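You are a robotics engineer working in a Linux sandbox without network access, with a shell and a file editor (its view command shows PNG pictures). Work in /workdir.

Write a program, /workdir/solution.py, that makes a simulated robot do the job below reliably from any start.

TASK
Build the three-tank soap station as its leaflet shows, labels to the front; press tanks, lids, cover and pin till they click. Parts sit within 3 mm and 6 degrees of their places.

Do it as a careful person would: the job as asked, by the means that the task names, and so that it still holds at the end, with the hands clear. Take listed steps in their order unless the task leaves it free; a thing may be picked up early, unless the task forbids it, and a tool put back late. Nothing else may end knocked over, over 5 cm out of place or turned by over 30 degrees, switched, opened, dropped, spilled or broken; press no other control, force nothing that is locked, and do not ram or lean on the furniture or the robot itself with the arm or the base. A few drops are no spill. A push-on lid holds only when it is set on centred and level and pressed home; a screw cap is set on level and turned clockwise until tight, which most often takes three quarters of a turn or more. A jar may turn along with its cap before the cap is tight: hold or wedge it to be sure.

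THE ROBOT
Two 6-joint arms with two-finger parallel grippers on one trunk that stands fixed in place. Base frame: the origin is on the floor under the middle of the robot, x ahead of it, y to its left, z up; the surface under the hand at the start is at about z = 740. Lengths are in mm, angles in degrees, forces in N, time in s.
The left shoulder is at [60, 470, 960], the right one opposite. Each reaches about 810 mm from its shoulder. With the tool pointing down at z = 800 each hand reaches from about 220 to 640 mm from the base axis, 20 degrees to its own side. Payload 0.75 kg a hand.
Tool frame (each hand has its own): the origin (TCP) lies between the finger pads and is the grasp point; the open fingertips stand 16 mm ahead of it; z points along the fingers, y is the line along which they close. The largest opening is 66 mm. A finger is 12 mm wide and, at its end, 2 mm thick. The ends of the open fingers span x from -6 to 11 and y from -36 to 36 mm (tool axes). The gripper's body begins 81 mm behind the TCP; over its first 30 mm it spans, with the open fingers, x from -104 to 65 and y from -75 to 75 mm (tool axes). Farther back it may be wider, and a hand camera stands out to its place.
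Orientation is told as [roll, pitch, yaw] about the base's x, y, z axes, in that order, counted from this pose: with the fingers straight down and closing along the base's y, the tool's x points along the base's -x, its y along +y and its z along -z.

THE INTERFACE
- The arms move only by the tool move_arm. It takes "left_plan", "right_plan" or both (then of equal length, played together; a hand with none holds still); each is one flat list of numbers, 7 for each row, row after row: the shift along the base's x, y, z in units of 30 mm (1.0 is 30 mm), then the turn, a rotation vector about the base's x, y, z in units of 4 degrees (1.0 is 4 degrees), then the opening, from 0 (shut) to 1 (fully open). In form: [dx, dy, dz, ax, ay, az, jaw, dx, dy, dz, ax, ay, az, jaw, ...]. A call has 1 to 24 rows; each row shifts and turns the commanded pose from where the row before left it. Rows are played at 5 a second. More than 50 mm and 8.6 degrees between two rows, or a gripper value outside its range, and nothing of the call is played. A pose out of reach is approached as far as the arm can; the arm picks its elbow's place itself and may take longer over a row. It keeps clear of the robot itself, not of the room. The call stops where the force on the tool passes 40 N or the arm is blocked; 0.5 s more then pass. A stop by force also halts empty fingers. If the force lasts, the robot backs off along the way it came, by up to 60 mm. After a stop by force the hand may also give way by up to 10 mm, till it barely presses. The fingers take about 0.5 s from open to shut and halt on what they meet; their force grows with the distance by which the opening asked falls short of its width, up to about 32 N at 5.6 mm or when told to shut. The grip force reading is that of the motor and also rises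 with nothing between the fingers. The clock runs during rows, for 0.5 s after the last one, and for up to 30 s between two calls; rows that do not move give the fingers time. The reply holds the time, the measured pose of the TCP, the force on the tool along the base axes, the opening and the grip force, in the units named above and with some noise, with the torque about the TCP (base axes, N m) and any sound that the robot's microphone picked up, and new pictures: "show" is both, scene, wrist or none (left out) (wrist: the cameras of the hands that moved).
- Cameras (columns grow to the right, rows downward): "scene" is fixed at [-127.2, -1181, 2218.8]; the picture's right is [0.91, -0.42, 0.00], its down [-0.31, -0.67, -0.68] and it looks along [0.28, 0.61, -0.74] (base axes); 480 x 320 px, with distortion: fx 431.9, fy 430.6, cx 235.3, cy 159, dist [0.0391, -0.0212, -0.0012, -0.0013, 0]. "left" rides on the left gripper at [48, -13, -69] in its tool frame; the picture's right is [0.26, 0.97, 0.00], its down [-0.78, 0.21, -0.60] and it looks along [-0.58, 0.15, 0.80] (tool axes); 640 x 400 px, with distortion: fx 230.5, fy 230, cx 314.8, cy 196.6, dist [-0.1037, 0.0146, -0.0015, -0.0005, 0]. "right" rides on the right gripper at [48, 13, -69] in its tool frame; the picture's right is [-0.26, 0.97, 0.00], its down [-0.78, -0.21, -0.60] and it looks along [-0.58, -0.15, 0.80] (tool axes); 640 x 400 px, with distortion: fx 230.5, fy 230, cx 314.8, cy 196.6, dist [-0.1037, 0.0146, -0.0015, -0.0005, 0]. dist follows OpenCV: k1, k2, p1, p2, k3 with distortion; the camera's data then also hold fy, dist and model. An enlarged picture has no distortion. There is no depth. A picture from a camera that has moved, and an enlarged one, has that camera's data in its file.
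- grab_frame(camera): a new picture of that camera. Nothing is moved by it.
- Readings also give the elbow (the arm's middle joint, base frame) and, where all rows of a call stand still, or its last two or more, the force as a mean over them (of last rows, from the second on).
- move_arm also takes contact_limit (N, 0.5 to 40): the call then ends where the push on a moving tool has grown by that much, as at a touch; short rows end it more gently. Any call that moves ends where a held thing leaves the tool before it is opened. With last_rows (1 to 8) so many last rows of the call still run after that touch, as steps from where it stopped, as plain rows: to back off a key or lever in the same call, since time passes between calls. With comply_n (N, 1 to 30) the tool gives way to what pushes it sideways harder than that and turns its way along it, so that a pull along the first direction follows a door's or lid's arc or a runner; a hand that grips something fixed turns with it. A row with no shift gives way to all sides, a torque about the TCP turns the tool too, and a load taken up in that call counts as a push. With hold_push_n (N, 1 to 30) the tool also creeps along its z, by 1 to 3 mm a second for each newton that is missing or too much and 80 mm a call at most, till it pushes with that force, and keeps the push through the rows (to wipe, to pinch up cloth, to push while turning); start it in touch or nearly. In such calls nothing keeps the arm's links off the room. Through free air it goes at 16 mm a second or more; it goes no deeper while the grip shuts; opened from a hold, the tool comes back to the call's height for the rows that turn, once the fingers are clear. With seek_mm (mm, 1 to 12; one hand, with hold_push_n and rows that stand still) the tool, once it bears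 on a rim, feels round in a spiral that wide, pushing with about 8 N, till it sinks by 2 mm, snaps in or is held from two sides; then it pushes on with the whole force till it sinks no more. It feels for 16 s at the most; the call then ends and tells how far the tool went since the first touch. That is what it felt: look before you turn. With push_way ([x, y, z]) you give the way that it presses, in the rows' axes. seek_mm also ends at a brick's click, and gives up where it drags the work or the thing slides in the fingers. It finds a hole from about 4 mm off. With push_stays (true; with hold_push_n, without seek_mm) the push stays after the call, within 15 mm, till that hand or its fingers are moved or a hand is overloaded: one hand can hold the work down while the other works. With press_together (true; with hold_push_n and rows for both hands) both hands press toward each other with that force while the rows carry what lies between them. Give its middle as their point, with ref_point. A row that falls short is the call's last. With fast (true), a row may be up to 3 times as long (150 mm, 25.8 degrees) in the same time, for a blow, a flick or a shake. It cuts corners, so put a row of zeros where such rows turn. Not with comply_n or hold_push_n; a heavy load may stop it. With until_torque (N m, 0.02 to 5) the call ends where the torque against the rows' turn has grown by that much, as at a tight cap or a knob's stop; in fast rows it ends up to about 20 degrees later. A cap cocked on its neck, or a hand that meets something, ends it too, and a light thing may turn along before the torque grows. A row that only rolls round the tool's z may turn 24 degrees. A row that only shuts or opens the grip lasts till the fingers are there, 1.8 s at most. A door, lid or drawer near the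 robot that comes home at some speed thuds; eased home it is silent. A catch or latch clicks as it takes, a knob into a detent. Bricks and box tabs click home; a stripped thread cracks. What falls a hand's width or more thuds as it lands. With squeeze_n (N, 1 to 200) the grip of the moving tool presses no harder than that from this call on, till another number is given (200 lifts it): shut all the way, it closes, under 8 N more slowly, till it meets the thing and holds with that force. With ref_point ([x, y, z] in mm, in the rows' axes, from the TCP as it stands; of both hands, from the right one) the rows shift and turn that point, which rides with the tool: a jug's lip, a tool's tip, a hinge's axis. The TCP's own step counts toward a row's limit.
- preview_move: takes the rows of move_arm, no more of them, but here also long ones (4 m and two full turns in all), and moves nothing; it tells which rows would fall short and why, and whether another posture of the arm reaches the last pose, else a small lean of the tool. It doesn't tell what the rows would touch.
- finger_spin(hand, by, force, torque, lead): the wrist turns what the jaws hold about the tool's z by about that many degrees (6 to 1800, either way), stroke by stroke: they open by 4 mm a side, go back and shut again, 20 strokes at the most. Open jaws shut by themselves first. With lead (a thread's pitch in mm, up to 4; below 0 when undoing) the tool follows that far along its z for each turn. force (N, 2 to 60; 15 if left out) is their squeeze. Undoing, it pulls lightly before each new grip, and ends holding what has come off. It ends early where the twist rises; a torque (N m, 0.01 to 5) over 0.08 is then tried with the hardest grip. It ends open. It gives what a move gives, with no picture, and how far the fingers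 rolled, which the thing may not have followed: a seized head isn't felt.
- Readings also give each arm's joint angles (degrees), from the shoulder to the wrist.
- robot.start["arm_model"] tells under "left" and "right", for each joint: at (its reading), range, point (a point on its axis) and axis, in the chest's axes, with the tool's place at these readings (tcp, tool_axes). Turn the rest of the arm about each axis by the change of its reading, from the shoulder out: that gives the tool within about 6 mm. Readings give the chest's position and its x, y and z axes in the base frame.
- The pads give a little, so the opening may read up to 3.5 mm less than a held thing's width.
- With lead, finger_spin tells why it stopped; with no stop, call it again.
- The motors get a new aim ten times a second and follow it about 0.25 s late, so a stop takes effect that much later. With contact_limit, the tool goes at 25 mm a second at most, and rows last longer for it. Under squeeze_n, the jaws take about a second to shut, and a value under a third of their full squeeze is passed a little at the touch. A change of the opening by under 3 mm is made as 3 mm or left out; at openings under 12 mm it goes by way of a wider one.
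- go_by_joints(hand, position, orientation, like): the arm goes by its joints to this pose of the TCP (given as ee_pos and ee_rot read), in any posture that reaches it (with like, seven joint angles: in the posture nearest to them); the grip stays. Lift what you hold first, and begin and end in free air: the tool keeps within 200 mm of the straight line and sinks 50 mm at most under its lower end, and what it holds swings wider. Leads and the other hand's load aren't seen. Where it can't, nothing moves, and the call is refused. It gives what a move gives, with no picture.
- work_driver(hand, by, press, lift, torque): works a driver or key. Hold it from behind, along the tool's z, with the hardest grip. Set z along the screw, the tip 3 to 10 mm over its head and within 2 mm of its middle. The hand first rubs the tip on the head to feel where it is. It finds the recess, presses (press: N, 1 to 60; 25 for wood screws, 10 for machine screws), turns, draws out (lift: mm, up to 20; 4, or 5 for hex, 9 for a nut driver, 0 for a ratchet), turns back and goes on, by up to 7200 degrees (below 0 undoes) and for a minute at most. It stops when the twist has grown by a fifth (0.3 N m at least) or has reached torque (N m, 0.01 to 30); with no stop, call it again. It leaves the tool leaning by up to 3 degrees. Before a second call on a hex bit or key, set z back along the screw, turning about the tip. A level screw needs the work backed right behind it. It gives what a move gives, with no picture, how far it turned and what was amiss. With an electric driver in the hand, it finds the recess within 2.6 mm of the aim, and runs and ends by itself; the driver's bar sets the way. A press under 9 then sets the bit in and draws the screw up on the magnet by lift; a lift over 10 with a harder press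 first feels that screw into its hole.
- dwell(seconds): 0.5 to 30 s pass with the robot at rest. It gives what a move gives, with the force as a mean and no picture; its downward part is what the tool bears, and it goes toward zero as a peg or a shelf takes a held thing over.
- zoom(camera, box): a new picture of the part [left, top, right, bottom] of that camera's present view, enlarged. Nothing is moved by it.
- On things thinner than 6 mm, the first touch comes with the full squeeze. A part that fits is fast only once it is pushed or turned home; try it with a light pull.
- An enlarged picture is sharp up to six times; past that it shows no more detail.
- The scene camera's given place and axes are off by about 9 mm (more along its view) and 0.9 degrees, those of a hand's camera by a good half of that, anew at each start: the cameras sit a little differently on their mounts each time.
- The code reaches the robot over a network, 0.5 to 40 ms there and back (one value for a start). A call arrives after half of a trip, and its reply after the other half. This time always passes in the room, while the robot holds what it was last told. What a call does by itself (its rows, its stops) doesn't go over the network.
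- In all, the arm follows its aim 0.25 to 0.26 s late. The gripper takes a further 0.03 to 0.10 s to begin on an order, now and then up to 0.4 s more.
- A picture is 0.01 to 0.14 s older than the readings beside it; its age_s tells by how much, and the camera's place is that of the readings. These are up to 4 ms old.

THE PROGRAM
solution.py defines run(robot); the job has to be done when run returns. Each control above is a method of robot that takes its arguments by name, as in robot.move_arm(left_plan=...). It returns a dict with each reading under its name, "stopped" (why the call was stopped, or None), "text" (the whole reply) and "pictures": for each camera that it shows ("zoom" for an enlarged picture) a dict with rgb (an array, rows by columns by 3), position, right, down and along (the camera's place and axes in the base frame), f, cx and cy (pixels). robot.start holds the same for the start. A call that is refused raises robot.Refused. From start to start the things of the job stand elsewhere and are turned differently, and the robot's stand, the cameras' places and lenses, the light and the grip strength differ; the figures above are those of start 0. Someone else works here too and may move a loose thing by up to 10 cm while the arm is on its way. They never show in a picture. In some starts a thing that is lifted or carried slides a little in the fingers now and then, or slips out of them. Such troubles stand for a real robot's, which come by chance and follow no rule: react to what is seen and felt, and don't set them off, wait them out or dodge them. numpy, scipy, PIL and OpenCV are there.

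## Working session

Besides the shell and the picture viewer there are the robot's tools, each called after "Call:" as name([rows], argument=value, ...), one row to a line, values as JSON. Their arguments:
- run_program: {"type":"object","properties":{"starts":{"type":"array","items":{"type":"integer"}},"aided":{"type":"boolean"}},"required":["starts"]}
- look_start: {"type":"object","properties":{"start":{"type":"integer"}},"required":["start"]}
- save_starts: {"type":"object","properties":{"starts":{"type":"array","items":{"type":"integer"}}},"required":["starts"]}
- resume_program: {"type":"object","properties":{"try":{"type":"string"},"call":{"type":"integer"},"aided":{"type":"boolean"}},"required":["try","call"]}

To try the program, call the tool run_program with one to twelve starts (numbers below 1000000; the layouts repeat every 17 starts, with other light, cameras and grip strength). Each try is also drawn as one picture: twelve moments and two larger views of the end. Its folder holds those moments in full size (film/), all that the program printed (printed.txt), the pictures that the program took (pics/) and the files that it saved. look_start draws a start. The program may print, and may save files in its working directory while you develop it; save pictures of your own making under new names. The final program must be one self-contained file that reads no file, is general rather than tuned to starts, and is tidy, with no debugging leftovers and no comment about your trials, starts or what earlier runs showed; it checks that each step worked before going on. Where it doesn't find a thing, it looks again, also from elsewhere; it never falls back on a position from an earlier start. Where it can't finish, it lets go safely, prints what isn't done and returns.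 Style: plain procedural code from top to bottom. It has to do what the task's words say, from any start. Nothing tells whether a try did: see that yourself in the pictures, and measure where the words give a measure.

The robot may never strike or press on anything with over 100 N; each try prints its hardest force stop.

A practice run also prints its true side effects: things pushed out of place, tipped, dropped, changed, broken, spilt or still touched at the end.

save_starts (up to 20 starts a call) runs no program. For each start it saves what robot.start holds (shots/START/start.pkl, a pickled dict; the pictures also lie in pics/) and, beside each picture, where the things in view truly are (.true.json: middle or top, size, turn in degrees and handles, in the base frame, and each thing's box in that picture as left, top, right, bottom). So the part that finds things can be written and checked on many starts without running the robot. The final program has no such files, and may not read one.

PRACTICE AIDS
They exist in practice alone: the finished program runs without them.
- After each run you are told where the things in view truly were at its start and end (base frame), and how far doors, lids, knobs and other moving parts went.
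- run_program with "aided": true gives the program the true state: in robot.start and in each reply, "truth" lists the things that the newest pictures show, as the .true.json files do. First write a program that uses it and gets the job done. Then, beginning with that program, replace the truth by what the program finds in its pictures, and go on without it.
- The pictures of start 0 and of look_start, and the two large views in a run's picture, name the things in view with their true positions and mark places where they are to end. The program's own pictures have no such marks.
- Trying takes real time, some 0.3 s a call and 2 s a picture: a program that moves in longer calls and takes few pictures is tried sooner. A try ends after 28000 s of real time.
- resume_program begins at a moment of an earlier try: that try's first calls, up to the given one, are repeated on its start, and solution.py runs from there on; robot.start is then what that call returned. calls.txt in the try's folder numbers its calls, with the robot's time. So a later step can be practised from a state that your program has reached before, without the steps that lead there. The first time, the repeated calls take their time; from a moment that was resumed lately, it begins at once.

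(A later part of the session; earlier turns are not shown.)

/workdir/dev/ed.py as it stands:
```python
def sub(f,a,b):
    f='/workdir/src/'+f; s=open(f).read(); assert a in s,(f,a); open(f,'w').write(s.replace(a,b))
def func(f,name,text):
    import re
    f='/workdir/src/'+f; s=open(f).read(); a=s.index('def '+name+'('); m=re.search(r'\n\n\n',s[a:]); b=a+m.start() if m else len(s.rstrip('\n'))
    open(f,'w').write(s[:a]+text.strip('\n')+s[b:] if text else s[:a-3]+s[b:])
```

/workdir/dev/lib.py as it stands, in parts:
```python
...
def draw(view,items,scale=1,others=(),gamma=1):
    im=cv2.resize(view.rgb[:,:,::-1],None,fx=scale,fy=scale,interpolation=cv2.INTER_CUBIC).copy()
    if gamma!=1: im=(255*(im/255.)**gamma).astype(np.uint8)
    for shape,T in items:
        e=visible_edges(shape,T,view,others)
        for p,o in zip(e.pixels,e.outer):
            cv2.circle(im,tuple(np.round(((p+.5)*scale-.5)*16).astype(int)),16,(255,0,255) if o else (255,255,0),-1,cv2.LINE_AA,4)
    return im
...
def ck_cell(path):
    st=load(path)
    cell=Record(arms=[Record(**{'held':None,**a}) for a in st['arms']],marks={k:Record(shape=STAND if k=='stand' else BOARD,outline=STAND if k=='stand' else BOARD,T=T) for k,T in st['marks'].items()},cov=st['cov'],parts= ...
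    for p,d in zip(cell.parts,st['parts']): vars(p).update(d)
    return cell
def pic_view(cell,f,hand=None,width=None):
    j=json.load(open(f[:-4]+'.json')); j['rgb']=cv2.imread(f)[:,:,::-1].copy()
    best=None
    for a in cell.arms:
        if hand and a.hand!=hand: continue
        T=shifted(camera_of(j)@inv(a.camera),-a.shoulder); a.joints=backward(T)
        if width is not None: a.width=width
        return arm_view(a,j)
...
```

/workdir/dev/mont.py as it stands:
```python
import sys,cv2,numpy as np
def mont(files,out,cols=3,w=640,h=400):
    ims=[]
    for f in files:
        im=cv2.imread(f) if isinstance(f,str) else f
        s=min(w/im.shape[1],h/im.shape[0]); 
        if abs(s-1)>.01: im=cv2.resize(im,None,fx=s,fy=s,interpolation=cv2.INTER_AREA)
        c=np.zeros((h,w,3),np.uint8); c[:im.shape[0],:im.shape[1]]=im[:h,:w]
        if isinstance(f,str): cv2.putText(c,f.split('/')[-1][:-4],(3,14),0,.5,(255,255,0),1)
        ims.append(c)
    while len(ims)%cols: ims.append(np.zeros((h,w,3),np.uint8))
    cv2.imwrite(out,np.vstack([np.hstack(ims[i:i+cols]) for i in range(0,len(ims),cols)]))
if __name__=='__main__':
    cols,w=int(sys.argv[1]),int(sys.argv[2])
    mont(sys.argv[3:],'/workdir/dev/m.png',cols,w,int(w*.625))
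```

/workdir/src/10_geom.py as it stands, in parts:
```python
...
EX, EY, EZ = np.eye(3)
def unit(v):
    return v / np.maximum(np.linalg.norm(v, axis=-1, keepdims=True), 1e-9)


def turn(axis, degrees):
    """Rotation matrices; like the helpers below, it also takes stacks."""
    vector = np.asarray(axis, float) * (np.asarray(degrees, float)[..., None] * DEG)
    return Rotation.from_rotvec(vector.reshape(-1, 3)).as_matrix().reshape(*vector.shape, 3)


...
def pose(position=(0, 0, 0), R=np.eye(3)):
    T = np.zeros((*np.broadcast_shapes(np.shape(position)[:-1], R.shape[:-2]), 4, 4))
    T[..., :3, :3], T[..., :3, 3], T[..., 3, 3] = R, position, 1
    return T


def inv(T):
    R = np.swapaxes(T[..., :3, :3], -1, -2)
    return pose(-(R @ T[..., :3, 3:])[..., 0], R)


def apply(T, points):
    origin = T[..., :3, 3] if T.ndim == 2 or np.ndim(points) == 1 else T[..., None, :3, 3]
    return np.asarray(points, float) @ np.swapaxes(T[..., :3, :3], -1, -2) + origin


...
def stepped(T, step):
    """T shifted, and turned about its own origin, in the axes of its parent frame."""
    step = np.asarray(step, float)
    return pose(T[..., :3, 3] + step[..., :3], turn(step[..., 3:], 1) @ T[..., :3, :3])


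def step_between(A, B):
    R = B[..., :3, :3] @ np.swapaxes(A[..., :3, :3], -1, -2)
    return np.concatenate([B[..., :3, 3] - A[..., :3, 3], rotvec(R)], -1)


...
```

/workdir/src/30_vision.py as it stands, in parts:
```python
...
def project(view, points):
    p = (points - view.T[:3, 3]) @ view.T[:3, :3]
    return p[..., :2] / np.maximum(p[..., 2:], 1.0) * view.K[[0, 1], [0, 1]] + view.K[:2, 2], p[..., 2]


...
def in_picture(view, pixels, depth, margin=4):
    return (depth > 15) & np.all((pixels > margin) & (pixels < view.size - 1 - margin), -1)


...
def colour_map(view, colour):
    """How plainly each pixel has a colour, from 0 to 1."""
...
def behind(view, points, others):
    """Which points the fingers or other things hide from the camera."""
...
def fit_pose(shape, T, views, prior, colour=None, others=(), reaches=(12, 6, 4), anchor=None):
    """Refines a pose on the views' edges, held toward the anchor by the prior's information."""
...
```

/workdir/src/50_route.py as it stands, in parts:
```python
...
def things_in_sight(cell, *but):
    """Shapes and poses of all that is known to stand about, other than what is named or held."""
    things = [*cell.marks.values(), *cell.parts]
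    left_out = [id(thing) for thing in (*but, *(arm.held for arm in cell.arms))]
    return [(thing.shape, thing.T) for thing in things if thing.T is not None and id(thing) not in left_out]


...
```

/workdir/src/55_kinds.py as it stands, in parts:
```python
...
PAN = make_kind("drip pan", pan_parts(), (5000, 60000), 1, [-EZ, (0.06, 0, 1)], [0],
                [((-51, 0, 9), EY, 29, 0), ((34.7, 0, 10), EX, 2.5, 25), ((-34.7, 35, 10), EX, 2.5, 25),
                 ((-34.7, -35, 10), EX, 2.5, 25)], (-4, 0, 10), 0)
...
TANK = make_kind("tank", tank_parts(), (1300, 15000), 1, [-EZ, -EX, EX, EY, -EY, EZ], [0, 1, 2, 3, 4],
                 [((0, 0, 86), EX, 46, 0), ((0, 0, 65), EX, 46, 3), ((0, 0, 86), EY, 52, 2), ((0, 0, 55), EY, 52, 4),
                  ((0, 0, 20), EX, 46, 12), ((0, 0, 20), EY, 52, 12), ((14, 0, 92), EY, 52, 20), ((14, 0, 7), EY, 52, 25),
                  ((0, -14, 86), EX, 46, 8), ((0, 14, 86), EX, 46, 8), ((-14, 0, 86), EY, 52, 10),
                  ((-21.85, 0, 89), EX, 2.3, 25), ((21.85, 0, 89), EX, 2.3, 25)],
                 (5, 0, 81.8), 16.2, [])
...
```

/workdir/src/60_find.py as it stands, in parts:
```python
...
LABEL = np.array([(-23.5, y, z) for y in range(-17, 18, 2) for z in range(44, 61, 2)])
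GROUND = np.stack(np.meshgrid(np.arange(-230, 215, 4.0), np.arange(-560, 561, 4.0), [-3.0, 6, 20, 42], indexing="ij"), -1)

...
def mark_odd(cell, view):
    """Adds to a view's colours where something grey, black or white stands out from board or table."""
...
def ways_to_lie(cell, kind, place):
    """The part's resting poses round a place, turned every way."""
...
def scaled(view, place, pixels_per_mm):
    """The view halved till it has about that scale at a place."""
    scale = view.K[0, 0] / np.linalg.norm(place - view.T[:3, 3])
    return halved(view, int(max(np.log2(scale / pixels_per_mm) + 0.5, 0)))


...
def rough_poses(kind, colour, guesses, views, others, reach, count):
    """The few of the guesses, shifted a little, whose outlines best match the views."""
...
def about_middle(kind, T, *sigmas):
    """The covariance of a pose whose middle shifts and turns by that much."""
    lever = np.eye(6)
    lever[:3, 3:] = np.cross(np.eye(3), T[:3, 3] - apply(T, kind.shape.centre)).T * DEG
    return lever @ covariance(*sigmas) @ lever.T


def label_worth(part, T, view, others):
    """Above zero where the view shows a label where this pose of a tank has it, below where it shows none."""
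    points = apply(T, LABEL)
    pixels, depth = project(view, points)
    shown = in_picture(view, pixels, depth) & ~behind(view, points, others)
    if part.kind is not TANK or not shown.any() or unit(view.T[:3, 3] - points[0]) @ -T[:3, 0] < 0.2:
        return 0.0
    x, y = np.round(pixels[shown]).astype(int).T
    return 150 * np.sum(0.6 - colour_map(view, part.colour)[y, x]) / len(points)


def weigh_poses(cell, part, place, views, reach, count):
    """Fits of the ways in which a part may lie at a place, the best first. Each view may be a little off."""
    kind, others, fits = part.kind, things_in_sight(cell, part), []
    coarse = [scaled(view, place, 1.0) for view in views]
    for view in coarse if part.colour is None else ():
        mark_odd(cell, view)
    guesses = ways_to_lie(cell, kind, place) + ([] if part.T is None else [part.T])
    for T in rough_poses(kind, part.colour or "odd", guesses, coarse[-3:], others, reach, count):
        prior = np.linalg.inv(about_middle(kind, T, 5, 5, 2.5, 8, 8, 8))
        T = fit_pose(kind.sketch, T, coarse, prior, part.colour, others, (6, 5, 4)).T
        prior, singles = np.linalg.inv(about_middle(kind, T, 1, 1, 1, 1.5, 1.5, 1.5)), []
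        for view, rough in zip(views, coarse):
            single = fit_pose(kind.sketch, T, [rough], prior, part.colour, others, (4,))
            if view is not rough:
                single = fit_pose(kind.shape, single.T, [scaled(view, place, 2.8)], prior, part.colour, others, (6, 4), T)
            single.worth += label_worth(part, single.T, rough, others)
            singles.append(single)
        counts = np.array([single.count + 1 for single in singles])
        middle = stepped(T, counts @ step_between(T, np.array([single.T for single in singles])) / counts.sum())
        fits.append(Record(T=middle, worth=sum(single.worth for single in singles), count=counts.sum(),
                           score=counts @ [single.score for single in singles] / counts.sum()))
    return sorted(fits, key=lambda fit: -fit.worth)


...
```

```bash
cd /workdir; grep -v "   drive\| board \| stand " runs/021_start1/log.txt | awk '$1>39' | head -40; echo; grep -v "   drive\| board \| stand " runs/021_start16/log.txt | awk '$1>42' | head -24
```

```text
45 inspect drip pan 2 0.51 409 206 0
45 plan drip pan [('left', np.float64(29.0), 170, 0), ('left', np.float64(29.0), 140, 0)]
51 take drip pan 0.52 569 [-1.7  0.8 -3.5 -0.4  0.7  0.1]
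60 at grip [ 0.6 -0.2  0.1 -0.1 -0.   0.3]
61 width 0.0 29.0
61 TROUBLE the fingers missed the drip pan
62 CHECKPOINT drip pan
67 inspect drip pan 2 0.45 186 26 1
67 plan drip pan [('left', np.float64(29.0), 160, 0), ('left', np.float64(29.0), 140, 0)]
72 take drip pan 0.53 687 [ 0.7  3.  -3.3 -1.2  0.3 -0.4]
77 at grip [ 0.1  0.5  0.6 -0.1  0.   0.1]
78 width 0.0 29.0
78 TROUBLE the fingers missed the drip pan
79 CHECKPOINT drip pan
84 inspect drip pan 2 0.46 191 102 0
84 plan drip pan [('left', np.float64(29.0), 170, 0), ('left', np.float64(29.0), 140, 0)]
88 take drip pan 0.46 626 [-0.9  1.  -0.7  0.2 -0.5 -0.1]
92 at grip [-0.9 -0.1 -0.4  0.1  0.2  0.1]
93 width 0.0 29.0
93 TROUBLE the fingers missed the drip pan
94 CHECKPOINT drip pan
99 inspect drip pan 2 0.47 200 104 1
99 plan drip pan [('left', np.float64(29.0), 160, 0), ('left', np.float64(29.0), 140, 0)]
104 take drip pan 0.45 697 [ 1.   3.8 -3.5 -2.   1.4 -1.1]
109 at grip [ 1.  -1.1  1.4 -0.1 -0.3 -0.3]
110 width 0.0 29.0
110 TROUBLE the fingers missed the drip pan
111 CHECKPOINT drip pan
116 inspect drip pan 2 0.48 339 155 1
116 plan drip pan [('left', np.float64(2.5), 180, 0), ('left', np.float64(29.0), 140, 0)]
121 take drip pan 0.48 588 [-3.5  0.3 -5.6 -0.6  4.5 -0.2]
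124 TROUBLE the left hand has met something
125 CHECKPOINT drip pan
130 inspect drip pan 2 0.45 190 41 1
130 plan drip pan [('left', np.float64(2.5), 180, 0), ('left', np.float64(29.0), 140, 0)]
134 take drip pan 0.49 730 [-0.7 -0.8 -2.2 -0.7 -0.9 -0.1]
140 at grip [-0.6 -0.  -0.4 -0.1  0.2 -0.4]
141 width 2.2 2.5
144 load drip pan 0.46 451 [ 0.4 -0.   0.7  0.4 -0.2 -0.1]
146 load drip pan 0.53 345 [ 0.4 -0.4  1.2  1.2  0.5  0.4]

48 inspect drip pan 2 0.47 200 69 0
48 plan drip pan [('left', np.float64(29.0), 170, 0), ('right', np.float64(29.0), 160, 0)]
54 take drip pan 0.52 585 [-1.8  0.6 -3.3 -0.4  0.9 -0. ]
57 at grip [-0.2  0.3 -0.  -0.   0.  -0.2]
58 width 0.0 29.0
58 TROUBLE the fingers missed the drip pan
59 CHECKPOINT drip pan
64 inspect drip pan 2 0.51 233 33 0
64 plan drip pan [('left', np.float64(29.0), 170, 0), ('right', np.float64(29.0), 160, 0)]
69 take drip pan 0.54 680 [ 1.3  1.8 -4.2  0.5 -0.2  0.2]
76 at grip [-0.2  1.5  0.4  0.2 -0.1  0. ]
77 width 0.0 29.0
77 TROUBLE the fingers missed the drip pan
78 CHECKPOINT drip pan
83 inspect drip pan 2 0.52 394 154 1
83 plan drip pan [('left', np.float64(29.0), 170, 0), ('right', np.float64(29.0), 170, 0)]
87 take drip pan 0.49 637 [-0.7  0.4 -2.1 -0.5 -0.1 -0.4]
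91 at grip [ 0.1 -0.2 -0.3 -0.2  0.1  0.1]
92 width 0.0 29.0
92 TROUBLE the fingers missed the drip pan
93 CHECKPOINT drip pan
98 inspect drip pan 2 0.48 196 29 0
98 plan drip pan [('left', np.float64(29.0), 170, 0), ('right', np.float64(29.0), 170, 0)]
102 take drip pan 0.51 705 [ 1.6 -1.1 -3.5  0.7 -0.4  0.4]
```

View /workdir/runs/021_start1/film.png

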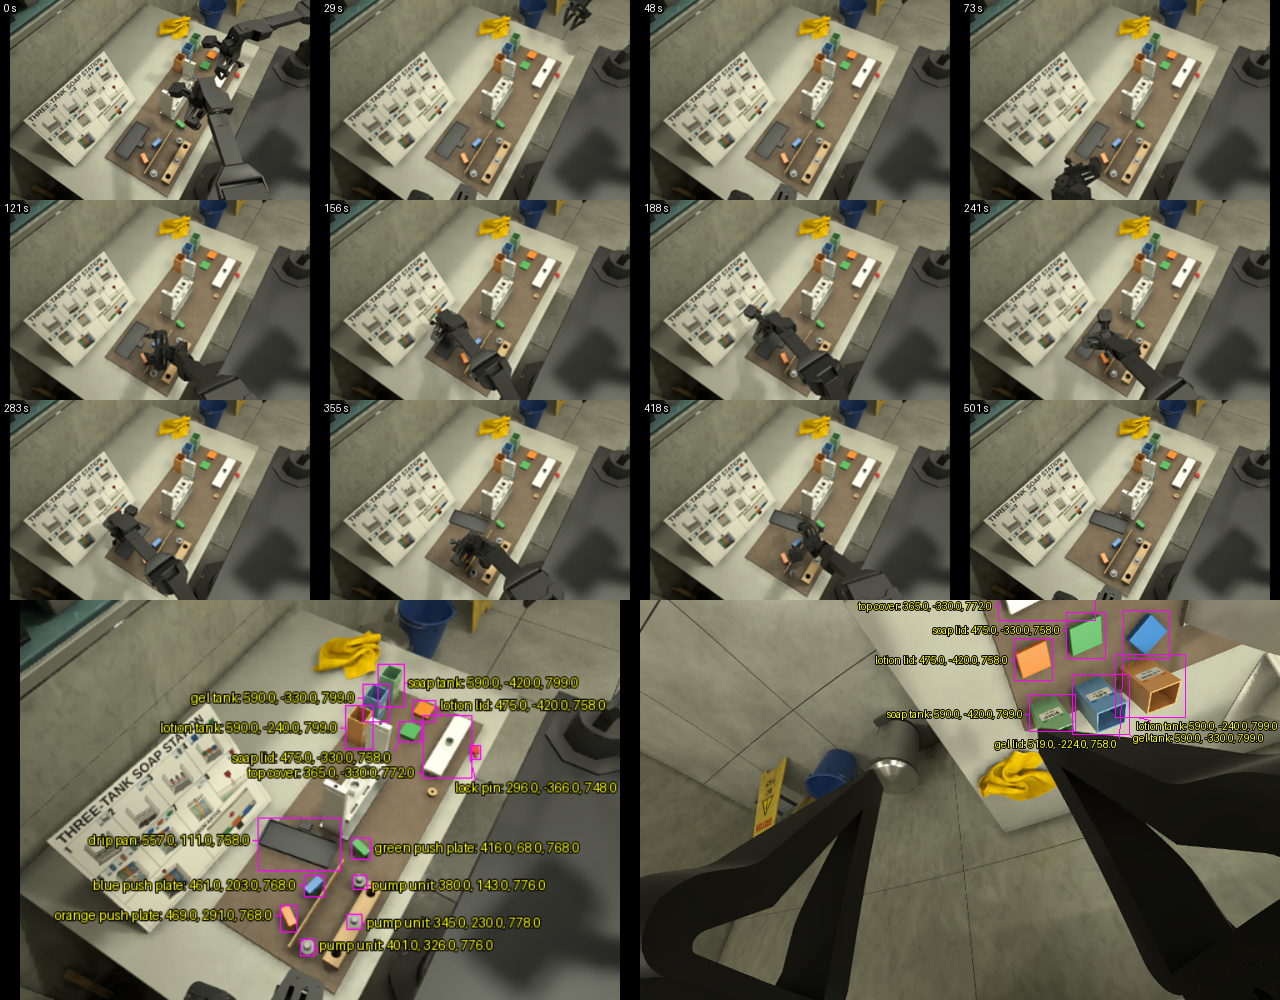

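```bash
cd /workdir && export OMP_NUM_THREADS=1 OPENBLAS_NUM_THREADS=1; ls runs/021_start1/ runs/021_start1/pics | head -80 | tr '\n' ' '; sed -n 36,54p runs/021_start1/calls.txt | cut -c1-150
```

```text
runs/021_start1/: calls.txt ck_0039.pkl ck_0062.pkl ck_0079.pkl ck_0094.pkl ck_0111.pkl ck_0125.pkl ck_0164.pkl ck_0182.pkl ck_0198.pkl ck_0217.pkl ck_0232.pkl ck_0248.pkl ck_0270.pkl film film.png log.txt pics printed.txt solution.py  runs/021_start1/pics: 000_left.json 000_left.png 000_right.json 000_right.png 000_scene.json 000_scene.png 005_right.json 005_right.png 008_right.json 008_right.png 009_zoom.json 009_zoom.png 011_right.json 011_right.png 014_right.json 014_right.png 018_right.json 018_right.png 019_zoom.json 019_zoom.png 022_right.json 022_right.png 026_right.json 026_right.png 030_left.json 030_left.png 031_zoom.json 031_zoom.png 034_left.json 034_left.png 038_left.json 038_left.png 042_left.json 042_left.png 043_zoom.json 043_zoom.png 046_left.json 046_left.png 052_left.json 052_left.png 055_zoom.json 055_zoom.png 060_zoom.json 060_zoom.png 067_left.json 067_left.png 068_zoom.json 068_zoom.png 084_zoom.json 084_zoom.png 086_zoom.json 086_zoom.png 091_left.json 091_left.png 092_zoom.json 092_zoom.png 103_zoom.json 36 79.1 s move_arm
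37 84.4 s move_arm
38 87.1 s move_arm
39 87.1 s grab_frame
40 120.8 s move_arm
41 120.8 s zoom
42 126.3 s move_arm
43 131.6 s move_arm
44 132.3 s move_arm
45 132.3 s zoom
46 134.6 s move_arm
47 140.1 s move_arm
48 145.4 s move_arm
49 148.1 s move_arm
50 148.1 s grab_frame
51 148.3 s zoom
52 149.8 s move_arm
53 150.5 s move_arm
54 151.4 s move_arm
```

```bash
cd /workdir && export OMP_NUM_THREADS=1 OPENBLAS_NUM_THREADS=1; cat > /tmp/w.py <<'E'
exec(open('/workdir/dev/lib.py').read())
r='runs/021_start1/'; cell=ck_cell(r+'ck_0039.pkl'); p=cell.parts[0]
views=[pic_view(cell,r+'pics/%s_zoom.png'%n,'left') for n in ('055','060')]
print(p.T[:3,3],p.T[:3,0])
fits=weigh_poses(cell,p,apply(p.T,p.shape.centre),views,10,8)
for f in fits: print(round(f.worth),round(f.score,2),f.count,f.T[:3,3],f.T[:3,0],f.T[:3,2])
F=p.T@pose(R=turn(EZ,180)); p.T=F
fits2=weigh_poses(cell,p,apply(p.T,p.shape.centre),views,10,8)
for f in fits2: print(round(f.worth),round(f.score,2),f.count,f.T[:3,3],f.T[:3,0],f.T[:3,2])
mont([draw(v,[(p.shape,f[0].T)],gamma=.6) for f in (fits,fits2) for v in views],'dev/m.png',2,800,500)
E
python3 /tmp/w.py
```

```text
[564.08 239.62 750.1 ] [-1.   -0.   -0.02]
411 0.51 1514 [565.45 238.41 748.67] [-1.  0.  0.] [ 0.   -0.01  1.  ]
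206 0.56 655 [565.35 241.66 759.09] [-1.   -0.01 -0.03] [ 0.03  0.01 -1.  ]
-35 0.19 673 [579.75 243.13 761.22] [ 0.98 -0.16 -0.09] [-0.09  0.03 -1.  ]
-64 0.16 756 [556.18 242.38 761.26] [-0.97 -0.18 -0.14] [ 0.14  0.04 -0.99]
-104 0.11 788 [577.55 245.28 763.18] [0.98 0.19 0.  ] [-0.01  0.03 -1.  ]
-116 0.17 1572 [576.57 239.   749.17] [ 0.99 -0.13 -0.07] [ 0.07 -0.01  1.  ]
-129 0.15 1387 [556.79 240.06 748.29] [-0.97 -0.19 -0.13] [-0.13 -0.    0.99]
-144 0.15 1565 [574.34 240.46 750.26] [-0.98  0.17  0.08] [ 0.08 -0.02  1.  ]
407 0.52 1462 [566.87 238.15 748.18] [1.   0.   0.01] [-0.01 -0.01  1.  ]
91 0.37 709 [566.13 240.66 761.47] [ 1.    0.02 -0.04] [-0.04  0.02 -1.  ]
-74 0.14 703 [547.79 240.11 760.75] [-0.97 -0.2  -0.14] [ 0.13  0.06 -0.99]
-85 0.13 753 [572.73 244.81 762.3 ] [ 0.98  0.18 -0.07] [-0.08  0.05 -1.  ]
-100 0.11 753 [575.11 237.9  762.58] [ 0.98 -0.17 -0.07] [-0.07 -0.01 -1.  ]
-169 0.13 1576 [572.75 241.2  750.06] [0.98 0.18 0.04] [-0.04 -0.02  1.  ]
-174 0.13 1575 [573.63 240.58 750.17] [ 0.98 -0.17 -0.1 ] [ 0.1  -0.02  0.99]
-175 0.13 1570 [551.44 238.19 750.81] [-0.98 -0.18 -0.12] [-0.11 -0.05  0.99]
```

View /workdir/dev/m.png

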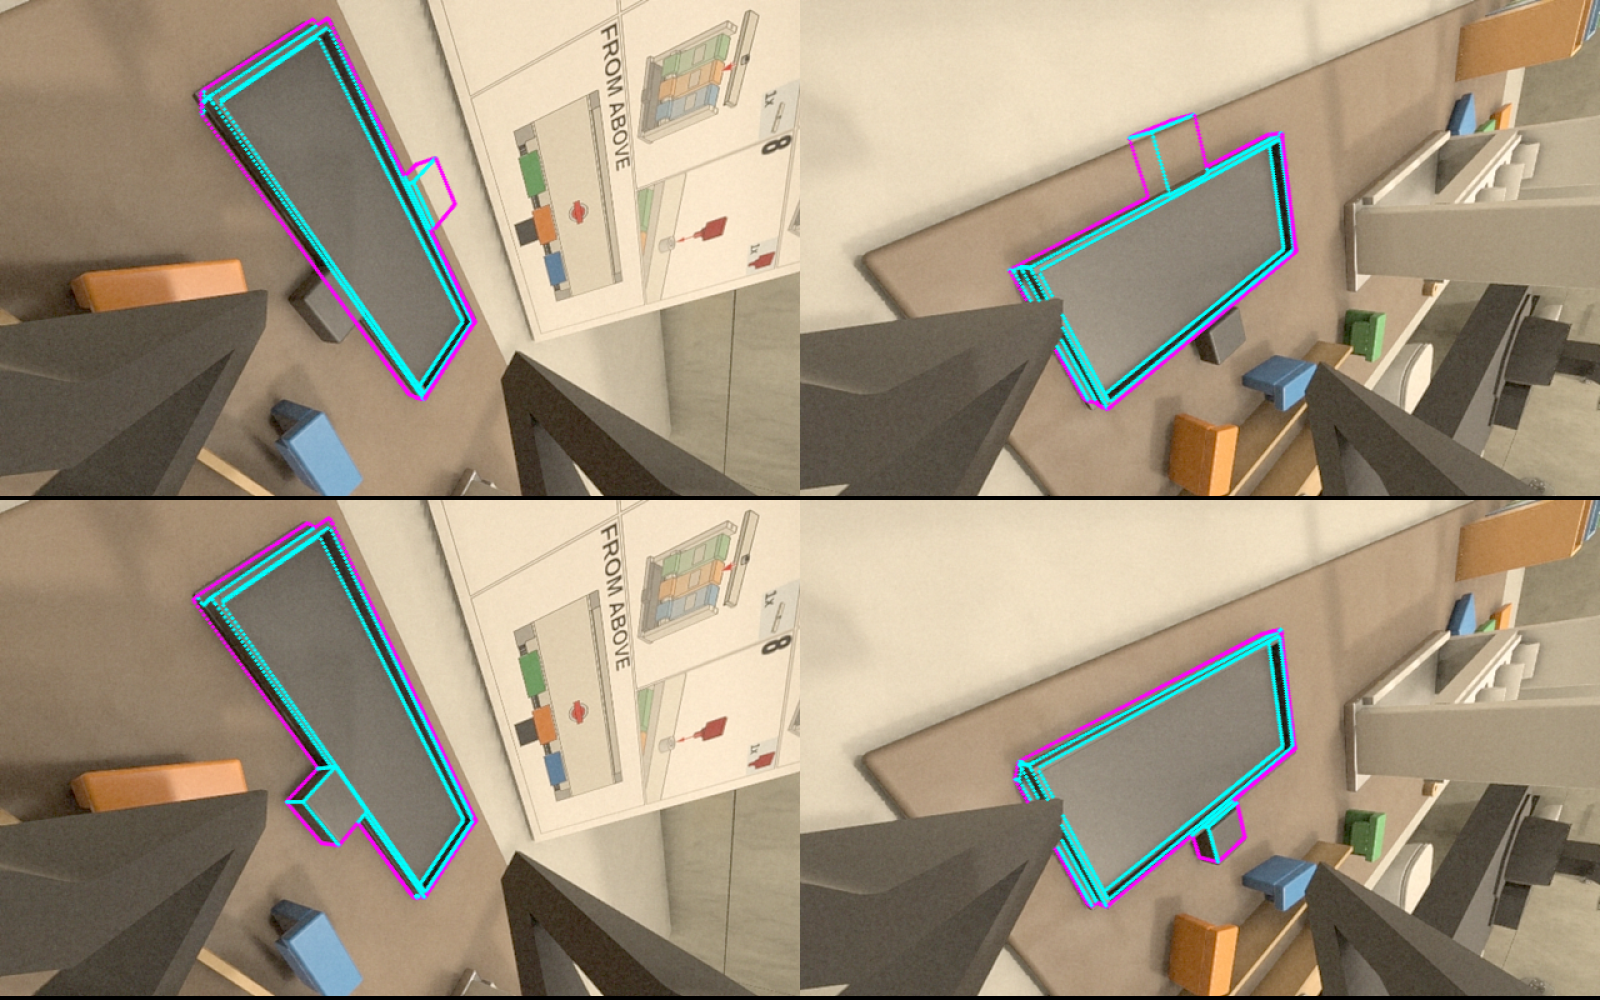

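```bash
cd /workdir && cat > /tmp/e.py <<'E'
exec(open('/workdir/dev/ed.py').read())
sub('60_find.py','''GROUND = ''','''TAB = np.array([(x, y, 10.0) for x in range(-58, -45, 2) for y in range(-10, 11, 2)])
GROUND = ''')
func('60_find.py','label_worth','''
def telltale_worth(part, T, view, others):
    """Above zero where the view shows a tank's label or the pan's tab where this pose has it, below where not."""
    points = apply(T, TAB if part.kind is PAN else LABEL)
    pixels, depth = project(view, points)
    shown = in_picture(view, pixels, depth) & ~behind(view, points, others)
    x, y = np.round(pixels[shown]).astype(int).T
    if part.kind is PAN:
        return 150 * np.sum(colour_map(view, "odd")[y, x] - 0.5) / len(points)
    if part.kind is TANK and unit(view.T[:3, 3] - points[0]) @ -T[:3, 0] > 0.2:
        return 150 * np.sum(0.6 - colour_map(view, part.colour)[y, x]) / len(points)
    return 0.0


def weigh_pose(part, T, views, coarse, others):
    """Fits a part to several views, each of which may be a little off."""
    kind, singles = part.kind, []
    prior = np.linalg.inv(about_middle(kind, T, 5, 5, 2.5, 8, 8, 8))
    T = fit_pose(kind.sketch, T, coarse, prior, part.colour, others, (6, 5, 4)).T
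    prior = np.linalg.inv(about_middle(kind, T, 1, 1, 1, 1.5, 1.5, 1.5))
    for view, rough in zip(views, coarse):
        single = fit_pose(kind.sketch, T, [rough], prior, part.colour, others, (4,))
        if view is not rough:
            fine = scaled(view, apply(T, kind.shape.centre), 2.8)
            single = fit_pose(kind.shape, single.T, [fine], prior, part.colour, others, (6, 4), T)
        single.worth += telltale_worth(part, single.T, rough, others)
        singles.append(single)
    counts = np.array([single.count + 1 for single in singles])
    middle = stepped(T, counts @ step_between(T, np.array([single.T for single in singles])) / counts.sum())
    return Record(T=middle, worth=sum(single.worth for single in singles), count=counts.sum(),
                  score=counts @ [single.score for single in singles] / counts.sum())
''')
func('60_find.py','weigh_poses','''
def weigh_poses(cell, part, place, views, reach, count):
    """Fits of the ways in which a part may lie at a place, the best first."""
    kind, others = part.kind, things_in_sight(cell, part)
    coarse = [scaled(view, place, 1.0) for view in views]
    for view in coarse if part.colour is None else ():
        mark_odd(cell, view)
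    guesses = ways_to_lie(cell, kind, place) + ([] if part.T is None else [part.T])
    fits = [weigh_pose(part, T, views, coarse, others)
            for T in rough_poses(kind, part.colour or "odd", guesses, coarse[-3:], others, reach, count)]
    if kind is PAN:
        other_way = max(fits, key=lambda fit: fit.worth).T @ pose(R=turn(EZ, 180))
        fits.append(weigh_pose(part, other_way, views, coarse, others))
    return sorted(fits, key=lambda fit: -fit.worth)
''')
E
python3 /tmp/e.py; export OMP_NUM_THREADS=1 OPENBLAS_NUM_THREADS=1; python3 /tmp/w.py | head -5;  grep -v "   drive\| board " runs/021_start3/log.txt | awk '$1>255' | cut -c1-190 | head -120
```

```text
[564.08 239.62 750.1 ] [-1.   -0.   -0.02]
499 0.47 1539 [566.87 238.83 749.16] [ 1.   -0.   -0.04] [ 0.04 -0.01  1.  ]
287 0.51 1514 [565.45 238.41 748.67] [-1.  0.  0.] [ 0.   -0.01  1.  ]
122 0.56 655 [565.35 241.66 759.09] [-1.   -0.01 -0.03] [ 0.03  0.01 -1.  ]
54 0.19 673 [579.75 243.13 761.22] [ 0.98 -0.16 -0.09] [-0.09  0.03 -1.  ]
258 stand left 0.57 1314 [-0.2  0.4  1.1 -0.1 -0.2  0.1] [0.7 0.8 0.7 0.1 0.1 0.1]
258 load soap pump 0.52 396 [ 0.   0.2  0.2 -0.8  0.1 -0.2]
261 stand left 0.58 811 [ 0.1  0.1 -0.2 -0.  -0.1 -0. ] [0.5 0.5 0.5 0.1 0.1 0.1]
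261 load soap pump 0.53 395 [-0.  -0.   0.1 -1.3 -0.  -0.7]
262 above [-0.1 -0.6  0.5  0.3 -0.2 -0.2]
263 push 1.5 [ 0.3 -0.3  0.9 -0.1  0.1 -0.1] [-1.   0.3 -0.2] 14.6
264 push 2.0 [ 0.2 -0.  -0.3  0.1  0.  -0.1] [-1.3  2.3  1.1] 14.6
273 stand left 0.57 1520 [-0.5  0.8 -0.1 -0.1 -0.1  0.1] [1.1 1.1 0.6 0.1 0.1 0.4]
273 seat soap pump 0.6 330 119 [-0.1  0.   0.  -0.  -0.1  0.3] [ 0.1 -0.  -0.1]
273 CHECKPOINT gel pump
278 inspect gel pump 2 0.7 203 -34 0
278 plan gel pump [('left', np.float64(16.0), 140, 0)]
282 stand left 0.0 0 [0. 0. 0. 0. 0. 0.] [0.6 0.5 0.5 0.1 0.1 0.1]
283 take gel pump 0.67 231 [-0.4 -0.4  0.5  0.8  0.   0.5]
289 at grip [-0.3 -0.2 -0.4  0.1  0.2 -0.1]
290 width 14.6 16.0
293 load gel pump 0.61 215 [-1.   0.2  1.  -0.3  0.2 -0. ]
297 stand left 0.61 1028 [ 0.8 -0.2 -0.  -0.  -0.1  0.1] [0.6 0.6 0.6 0.1 0.1 0.1]
297 load gel pump 0.42 428 [-0.1 -0.1  0.2 -0.2 -0.1 -0.3]
297 load gel pump 0.42 423 [-0.1 -0.1  0.1 -1.9 -0.1 -2.3]
300 stand left 0.6 809 [ 0.4 -0.5  0.2 -0.1 -0.1 -0.1] [0.5 0.5 0.5 0.1 0.1 0.1]
300 load gel pump 0.4 427 [-0.1  0.1  0.2 -0.4  0.1 -0.1]
300 load gel pump 0.4 424 [-0.1  0.2  0.2 -2.   0.1 -1.9]
304 above [-0.4 -1.7  3.  -0.5 -0.1 -0.4]
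305 push 1.5 [ 0.1 -0.7  1.3 -0.3  0.1  0. ] [-2.6  3.3 -0.5] 14.6
306 push 2.0 [ 0.4  0.3  0.   0.1  0.2 -0. ] [ 2.  -1.6  3.4] 14.6
314 stand left 0.5 906 [ 0.5 -0.7  0.8 -0.1 -0.1 -0. ] [1.1 1.1 0.5 0.1 0.1 0.4]
314 seat gel pump 0.57 326 108 [-0.5 -0.2  0.2  0.1 -0.   0.1] [ 0.3 -0.1 -0.2]
314 CHECKPOINT orange push plate
319 inspect orange push plate 2 0.46 104 57 2
319 plan orange push plate [('left', np.float64(44.0), 140, 0)]
322 stand left 0.4 113 [-1.   0.  -0.7  0.   0.1  0. ] [1.  0.5 0.6 0.1 0.1 0.1]
323 take orange push plate 0.55 161 [-0.4 -1.2 -0.1  0.2  0.   0.2]
326 at grip [ 0.5 -0.2  0.2  0.2 -0.3 -0.1]
327 width 43.1 44.0
330 load orange push plate 0.43 147 [-1.6 -0.2  1.4 -0.3 -3.1 -0.1]
334 stand left 0.62 1961 [-0.  -0.5 -0.3 -0.  -0.1  0. ] [0.5 0.6 0.5 0.1 0.1 0.1]
334 load orange push plate 0.43 296 [-2.4  0.4  0.8  0.1 -1.5  0.3]
337 stand left 0.53 1550 [-0.2 -0.3  0.1  0.  -0.1 -0. ] [0.4 0.5 0.5 0.1 0.1 0.1]
337 load orange push plate 0.33 297 [-0.1 -0.1  0.1  0.  -0.1  0. ]
337 load orange push plate 0.34 298 [-0.1 -0.   0.1 -0.1 -0.1 -0. ]
341 above [ 0.1  0.7 -0.1  0.4  0.2 -0.2]
342 push 1.5 [-0.9 -0.2 -2.9  0.1 -0.  -0.3] [-7.   9.3  4.2] 42.8
343 push 2.0 [-0.6 -0.5 -5.   0.3 -0.1 -0.4] [-3.   6.5  1.9] 42.8
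351 stand left 0.52 1808 [ 0.2  0.2  0.2  0.  -0.   0.1] [1.1 1.1 0.5 0.1 0.1 0.4]
351 seat orange push plate 0.52 396 127 [ 2.5 -1.  -0.8 -0.8 -4.5 -1.1] [-1.2  0.4  0.9]
354 stand left 0.46 2337 [ 0.1  0.4  0.3  0.1 -0.  -0. ] [0.5 0.6 0.5 0.1 0.1 0.1]
354 seat orange push plate 0.59 322 119 [ 3.6  0.  -0.7  0.2 -5.1  0.4] [-1.9 -0.2  0.8]
357 stand left 0.56 1619 [ 0.3  0.2  0.2  0.  -0.  -0. ] [0.5 0.5 0.5 0.1 0.1 0.1]
357 seat orange push plate 0.45 396 98 [ 1.5 -0.4  0.1 -0.1 -4.1  0.1] [-0.2  0.1  0.2]
357 CHECKPOINT green push plate
362 inspect green push plate 2 0.46 118 2 0
362 plan green push plate [('left', np.float64(44.0), 120, 0)]
366 stand left 0.5 166 [ 0.5  0.6  0.2 -0.   0.  -0. ] [0.5 0.5 0.5 0.1 0.1 0.1]
367 take green push plate 0.59 161 [ 0.9  0.7 -0.3  0.6 -1.8  0.4]
370 at grip [-0.8  0.1 -0.5  0.2 -0.3  0.3]
371 width 43.1 44.0
374 load green push plate 0.72 106 [-0.8 -0.  -0.   0.3  0.9  0.1]
378 stand left 0.42 1060 [-0.2  0.2 -0.2  0.  -0.   0. ] [0.4 0.5 0.5 0.1 0.1 0.1]
378 load green push plate 0.59 212 [ 4.7 -0.1 -1.1  0.1  7.5  0. ]
381 stand left 0.53 720 [-0.1  0.1 -0.   0.   0.  -0. ] [0.4 0.4 0.5 0.1 0.1 0.1]
381 load green push plate 0.54 198 [ 0.7  0.2 -0.6 -2.5  5.4 -0.3]
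383 above [-0.2  0.2  0.4  0.  -0.   0.1]
384 push 1.5 [ 0.2  0.3 -7.2 -0.   0.5 -0.3] [-7.4  3.6  5.7] 43.1
385 push 4.0 [ 0.   0.7 -7.1  0.1  0.5 -0.2] [-7.7  6.  11.5] 43.1
387 above [ 0.   0.1  0.1  0.1  0.1 -0.1]
388 push 1.5 [ 0.5  0.5 -6.9 -0.1  0.8 -0.1] [-5.   3.5  5.7] 43.1
389 push 4.0 [ 0.4  0.6 -6.8 -0.   0.9 -0.1] [-5.1  4.8  8.8] 43.1
393 above [-0.9  0.2 -1.2  0.   0.  -0.2]
394 push 1.5 [ 0.8 -0.2 -6.9 -0.2  0.6 -0.4] [-7.   4.7  6.8] 43.1
395 push 4.0 [ 0.4  0.  -6.8 -0.1  0.6 -0.3] [-9.   3.5 10.8] 43.1
399 above [ 1.   1.4 -0.7  0.1  0.1  0.2]
400 push 1.5 [-1.3 -0.2 -6.9  0.   0.5 -0.4] [-3.5  1.9  4.7] 43.1
401 push 4.0 [-1.1  0.2 -6.7 -0.1  0.7 -0.1] [-5.   3.1  8. ] 43.1
405 above [ 0.3 -0.5 -0.5  0.  -0.1 -0.1]
406 push 1.5 [-0.1  0.9 -6.8 -0.   0.6  0.2] [-3.7  3.7  5.9] 43.1
407 push 4.0 [-0.2  1.1 -6.8  0.   0.7  0.2] [-4.7  0.7  8.6] 43.1
411 above [-0.1  0.1  0.4 -0.1  0.  -0.1]
412 push 1.5 [-0.5  1.1 -6.8  0.1  0.4  0.3] [-4.7  2.4  5.2] 43.1
413 push 4.0 [-0.6  1.3 -6.7  0.2  0.5  0. ] [-3.6  1.8  7.9] 43.1
417 above [-0.9 -0.5 -0.3  0.2  0.1  0. ]
418 push 1.5 [ 0.7  1.4 -6.9  0.2  0.5  0.2] [-6.   3.8  3.6] 43.1
419 push 4.0 [ 0.4  1.7 -6.8  0.2  0.6  0.1] [-7.2  1.4  7.5] 43.1
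422 above [-0.2  0.7 -0.3  0.  -0.1  0.2]
423 push 1.5 [-1.1  1.2 -7.   0.1  0.7  0.3] [-1.  -0.5  3.6] 43.1
424 push 4.0 [-1.4  1.5 -6.9  0.2  0.7  0.1] [-3.1 -0.7  6.7] 43.1
430 find stand 0.49 0.49 1763 [ 1.1  0.8 -0.7  0.1 -0.2 -0.1]
430 stand right 0.5 1604 [-0.6 -0.2 -0.3 -0.  -0.  -0. ] [2.1 2.1 0.5 0.1 0.1 0.7]
435 stand left 0.54 893 [-0.3 -0.7  0.2  0.   0.   0. ] [0.7 0.8 0.5 0.1 0.1 0.2]
435 load green push plate 0.68 198 [ 0.1  0.4 -0.6 -0.7  0.1  0.1]
438 stand left 0.57 669 [ 0.2 -0.4  0.1  0.1 -0.1 -0. ] [0.5 0.5 0.5 0.1 0.1 0.1]
438 load green push plate 0.51 196 [-0.2 -0.1 -0.2 -0.4  1.3 -0.1]
442 above [ 0.4  0.1 -0.2 -0.3  0.1  0.1]
443 push 1.5 [-0.1  0.3 -7.   0.1  0.4 -0.4] [-4.5  0.8  3.1] 43.1
444 push 4.0 [ 0.   0.6 -7.  -0.1  0.5 -0.2] [-4.7  1.1  8. ] 43.1
448 above [-0.1 -0.3  0.4  0.1 -0.2 -0.1]
449 push 1.5 [-0.   0.8 -6.9 -0.   0.6 -0.2] [-7.2  4.8  6.9] 43.1
450 push 4.0 [ 0.   1.  -6.9 -0.   0.7 -0.1] [-6.3  2.7  8.4] 43.1
454 above [-0.7  0.1 -0.5  0.   0.1  0.1]
455 push 1.5 [ 0.7  0.9 -6.9  0.1  0.6 -0.1] [-7.   4.2  5.2] 43.1
456 push 4.0 [ 0.3  1.2 -6.9  0.1  0.7  0. ] [-9.4  4.8  9.8] 43.1
457 above [ 0.2 -0.2  0.   0.3 -0.2 -0.3]
458 push 1.5 [-1.2  1.1 -7.   0.2  0.8  0.1] [-1.   1.2  4.2] 43.1
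459 push 4.0 [-1.2  1.2 -7.   0.2  0.7  0.2] [-1.7  1.3  8.4] 43.1
463 above [-0.1 -0.1 -0.7  0.2  0.1 -0.2]
464 push 1.5 [-0.4  1.3 -7.3  0.2  0.4 -0. ] [-1.9  1.6  2.8] 43.1
465 push 4.0 [-0.5  1.4 -7.1  0.1  0.5  0. ] [-3.6  3.2  7.8] 43.1
466 above [ 0.1  0.5 -0.5 -0.1  0.2  0.3]
467 push 1.5 [-0.3  0.6 -6.9  0.2  0.5 -0.1] [-2.4  3.1  4.9] 43.1
468 push 4.0 [-0.4  0.8 -6.8  0.2  0.6 -0.1] [-4.2  3.4  6.8] 43.1
472 above [-0.8  0.4 -0.3 -0.2  0.1  0.2]
473 push 1.5 [ 0.3  0.9 -6.8  0.2  0.5 -0.1] [-8.7  4.8  5.4] 43.1
474 push 4.0 [ 0.2  0.9 -6.8  0.3  0.5 -0.1] [-8.1  3.8  7.6] 43.1
476 above [-0.2  0.3  0.6  0.1  0.1  0. ]
477 push 1.5 [-0.9  1.4 -7.3  0.2  0.4  0.1] [-1.7  2.1  3. ] 43.1
478 push 4.0 [-1.   1.4 -7.1  0.2  0.5  0.1] [-3.6  2.6  5.7] 43.1
478 TROUBLE the green push plate does not find its hole
482 stand left 0.42 135 [-0.1 -0.4 -0.4 -0.   0.   0. ] [0.4 0.4 0.5 0.1 0.1 0.1]
482 load green push plate 0.73 98 [ 0.3  0.2 -0.5 -0.  -0.1  0.2]
484 TROUBLE the left hand has met something
```

View /workdir/runs/021_start3/film.png

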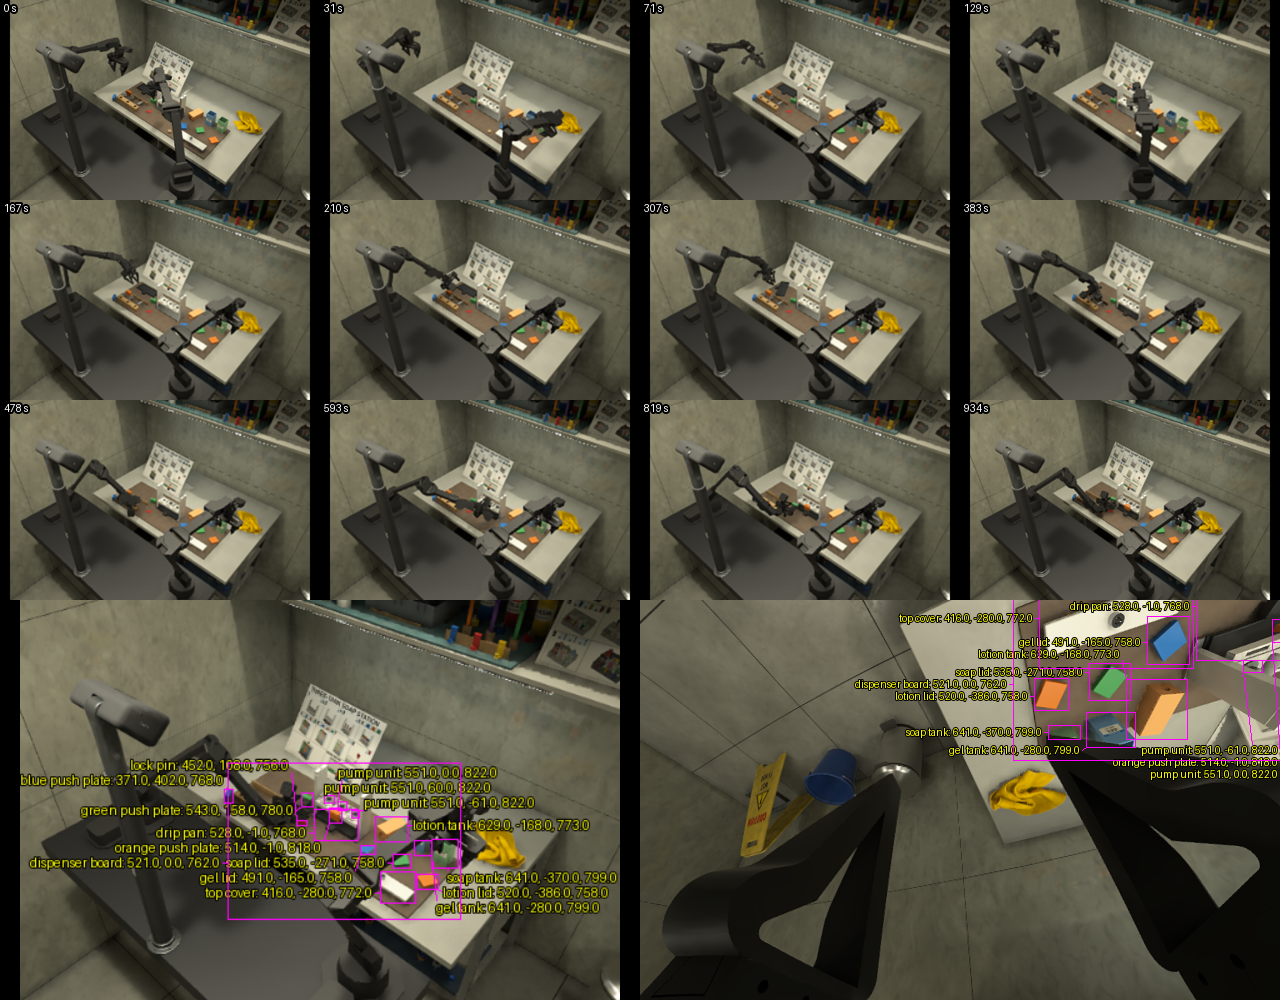

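```bash
cd /workdir && export OMP_NUM_THREADS=1 OPENBLAS_NUM_THREADS=1; python3 - <<'E'
import glob,json,os
fs=sorted(glob.glob('/workdir/runs/021_start3/pics/*.json'),key=lambda f:int(os.path.basename(f).split('_')[0]))
calls=[l.split() for l in open('/workdir/runs/021_start3/calls.txt')]
pc=[c for c in calls if c[-1] in('zoom','grab_frame')]
fs=[f for f in fs if not os.path.basename(f).startswith('000')]
print(len(fs),len(pc))
for f,c in zip(fs,pc):
    if 318<int(c[0])<485: print(c[0],os.path.basename(f)[:-5],end='; ')
E
```

```text
148 148
319 359_zoom; 322 362_left; 323 363_zoom; 330 370_zoom; 333 374_left; 334 375_zoom; 336 377_left; 337 378_zoom; 350 391_left; 351 392_zoom; 353 394_left; 354 395_zoom; 356 397_left; 357 398_zoom; 359 400_zoom; 362 404_zoom; 366 408_left; 367 409_zoom; 374 416_zoom; 377 420_left; 378 421_zoom; 380 423_left; 381 424_zoom; 430 474_right; 434 478_left; 435 479_zoom; 437 482_left; 438 483_zoom; 482 528_left; 
```

```bash
cd /workdir && export OMP_NUM_THREADS=1 OPENBLAS_NUM_THREADS=1; cat >> dev/lib.py <<'E'
def pic_of(run,call):
    fs=[f for f in sorted(glob.glob(run+'/pics/*.png'),key=lambda f:int(os.path.basename(f).split('_')[0])) if not os.path.basename(f).startswith('000')]
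    pc=[int(l.split()[0]) for l in open(run+'/calls.txt') if l.split()[-1] in('zoom','grab_frame')]
    return dict(zip(pc[-len(fs):],fs))[call]
def show(run,calls,cols=3,w=640,h=400,gamma=.7):
    ims=[]
    for c in calls:
        im=(255*(cv2.imread(pic_of(run,c))/255.)**gamma).astype(np.uint8); cv2.putText(im,str(c),(5,25),0,.8,(0,0,255),2); ims.append(im)
    mont(ims,'/workdir/dev/m.png',cols,w,h)
E
python3 -c "
exec(open('/workdir/dev/lib.py').read())
show('runs/021_start3',[366,374,377,378,380,381,437,438,482])"
```

```text
(no output)
```

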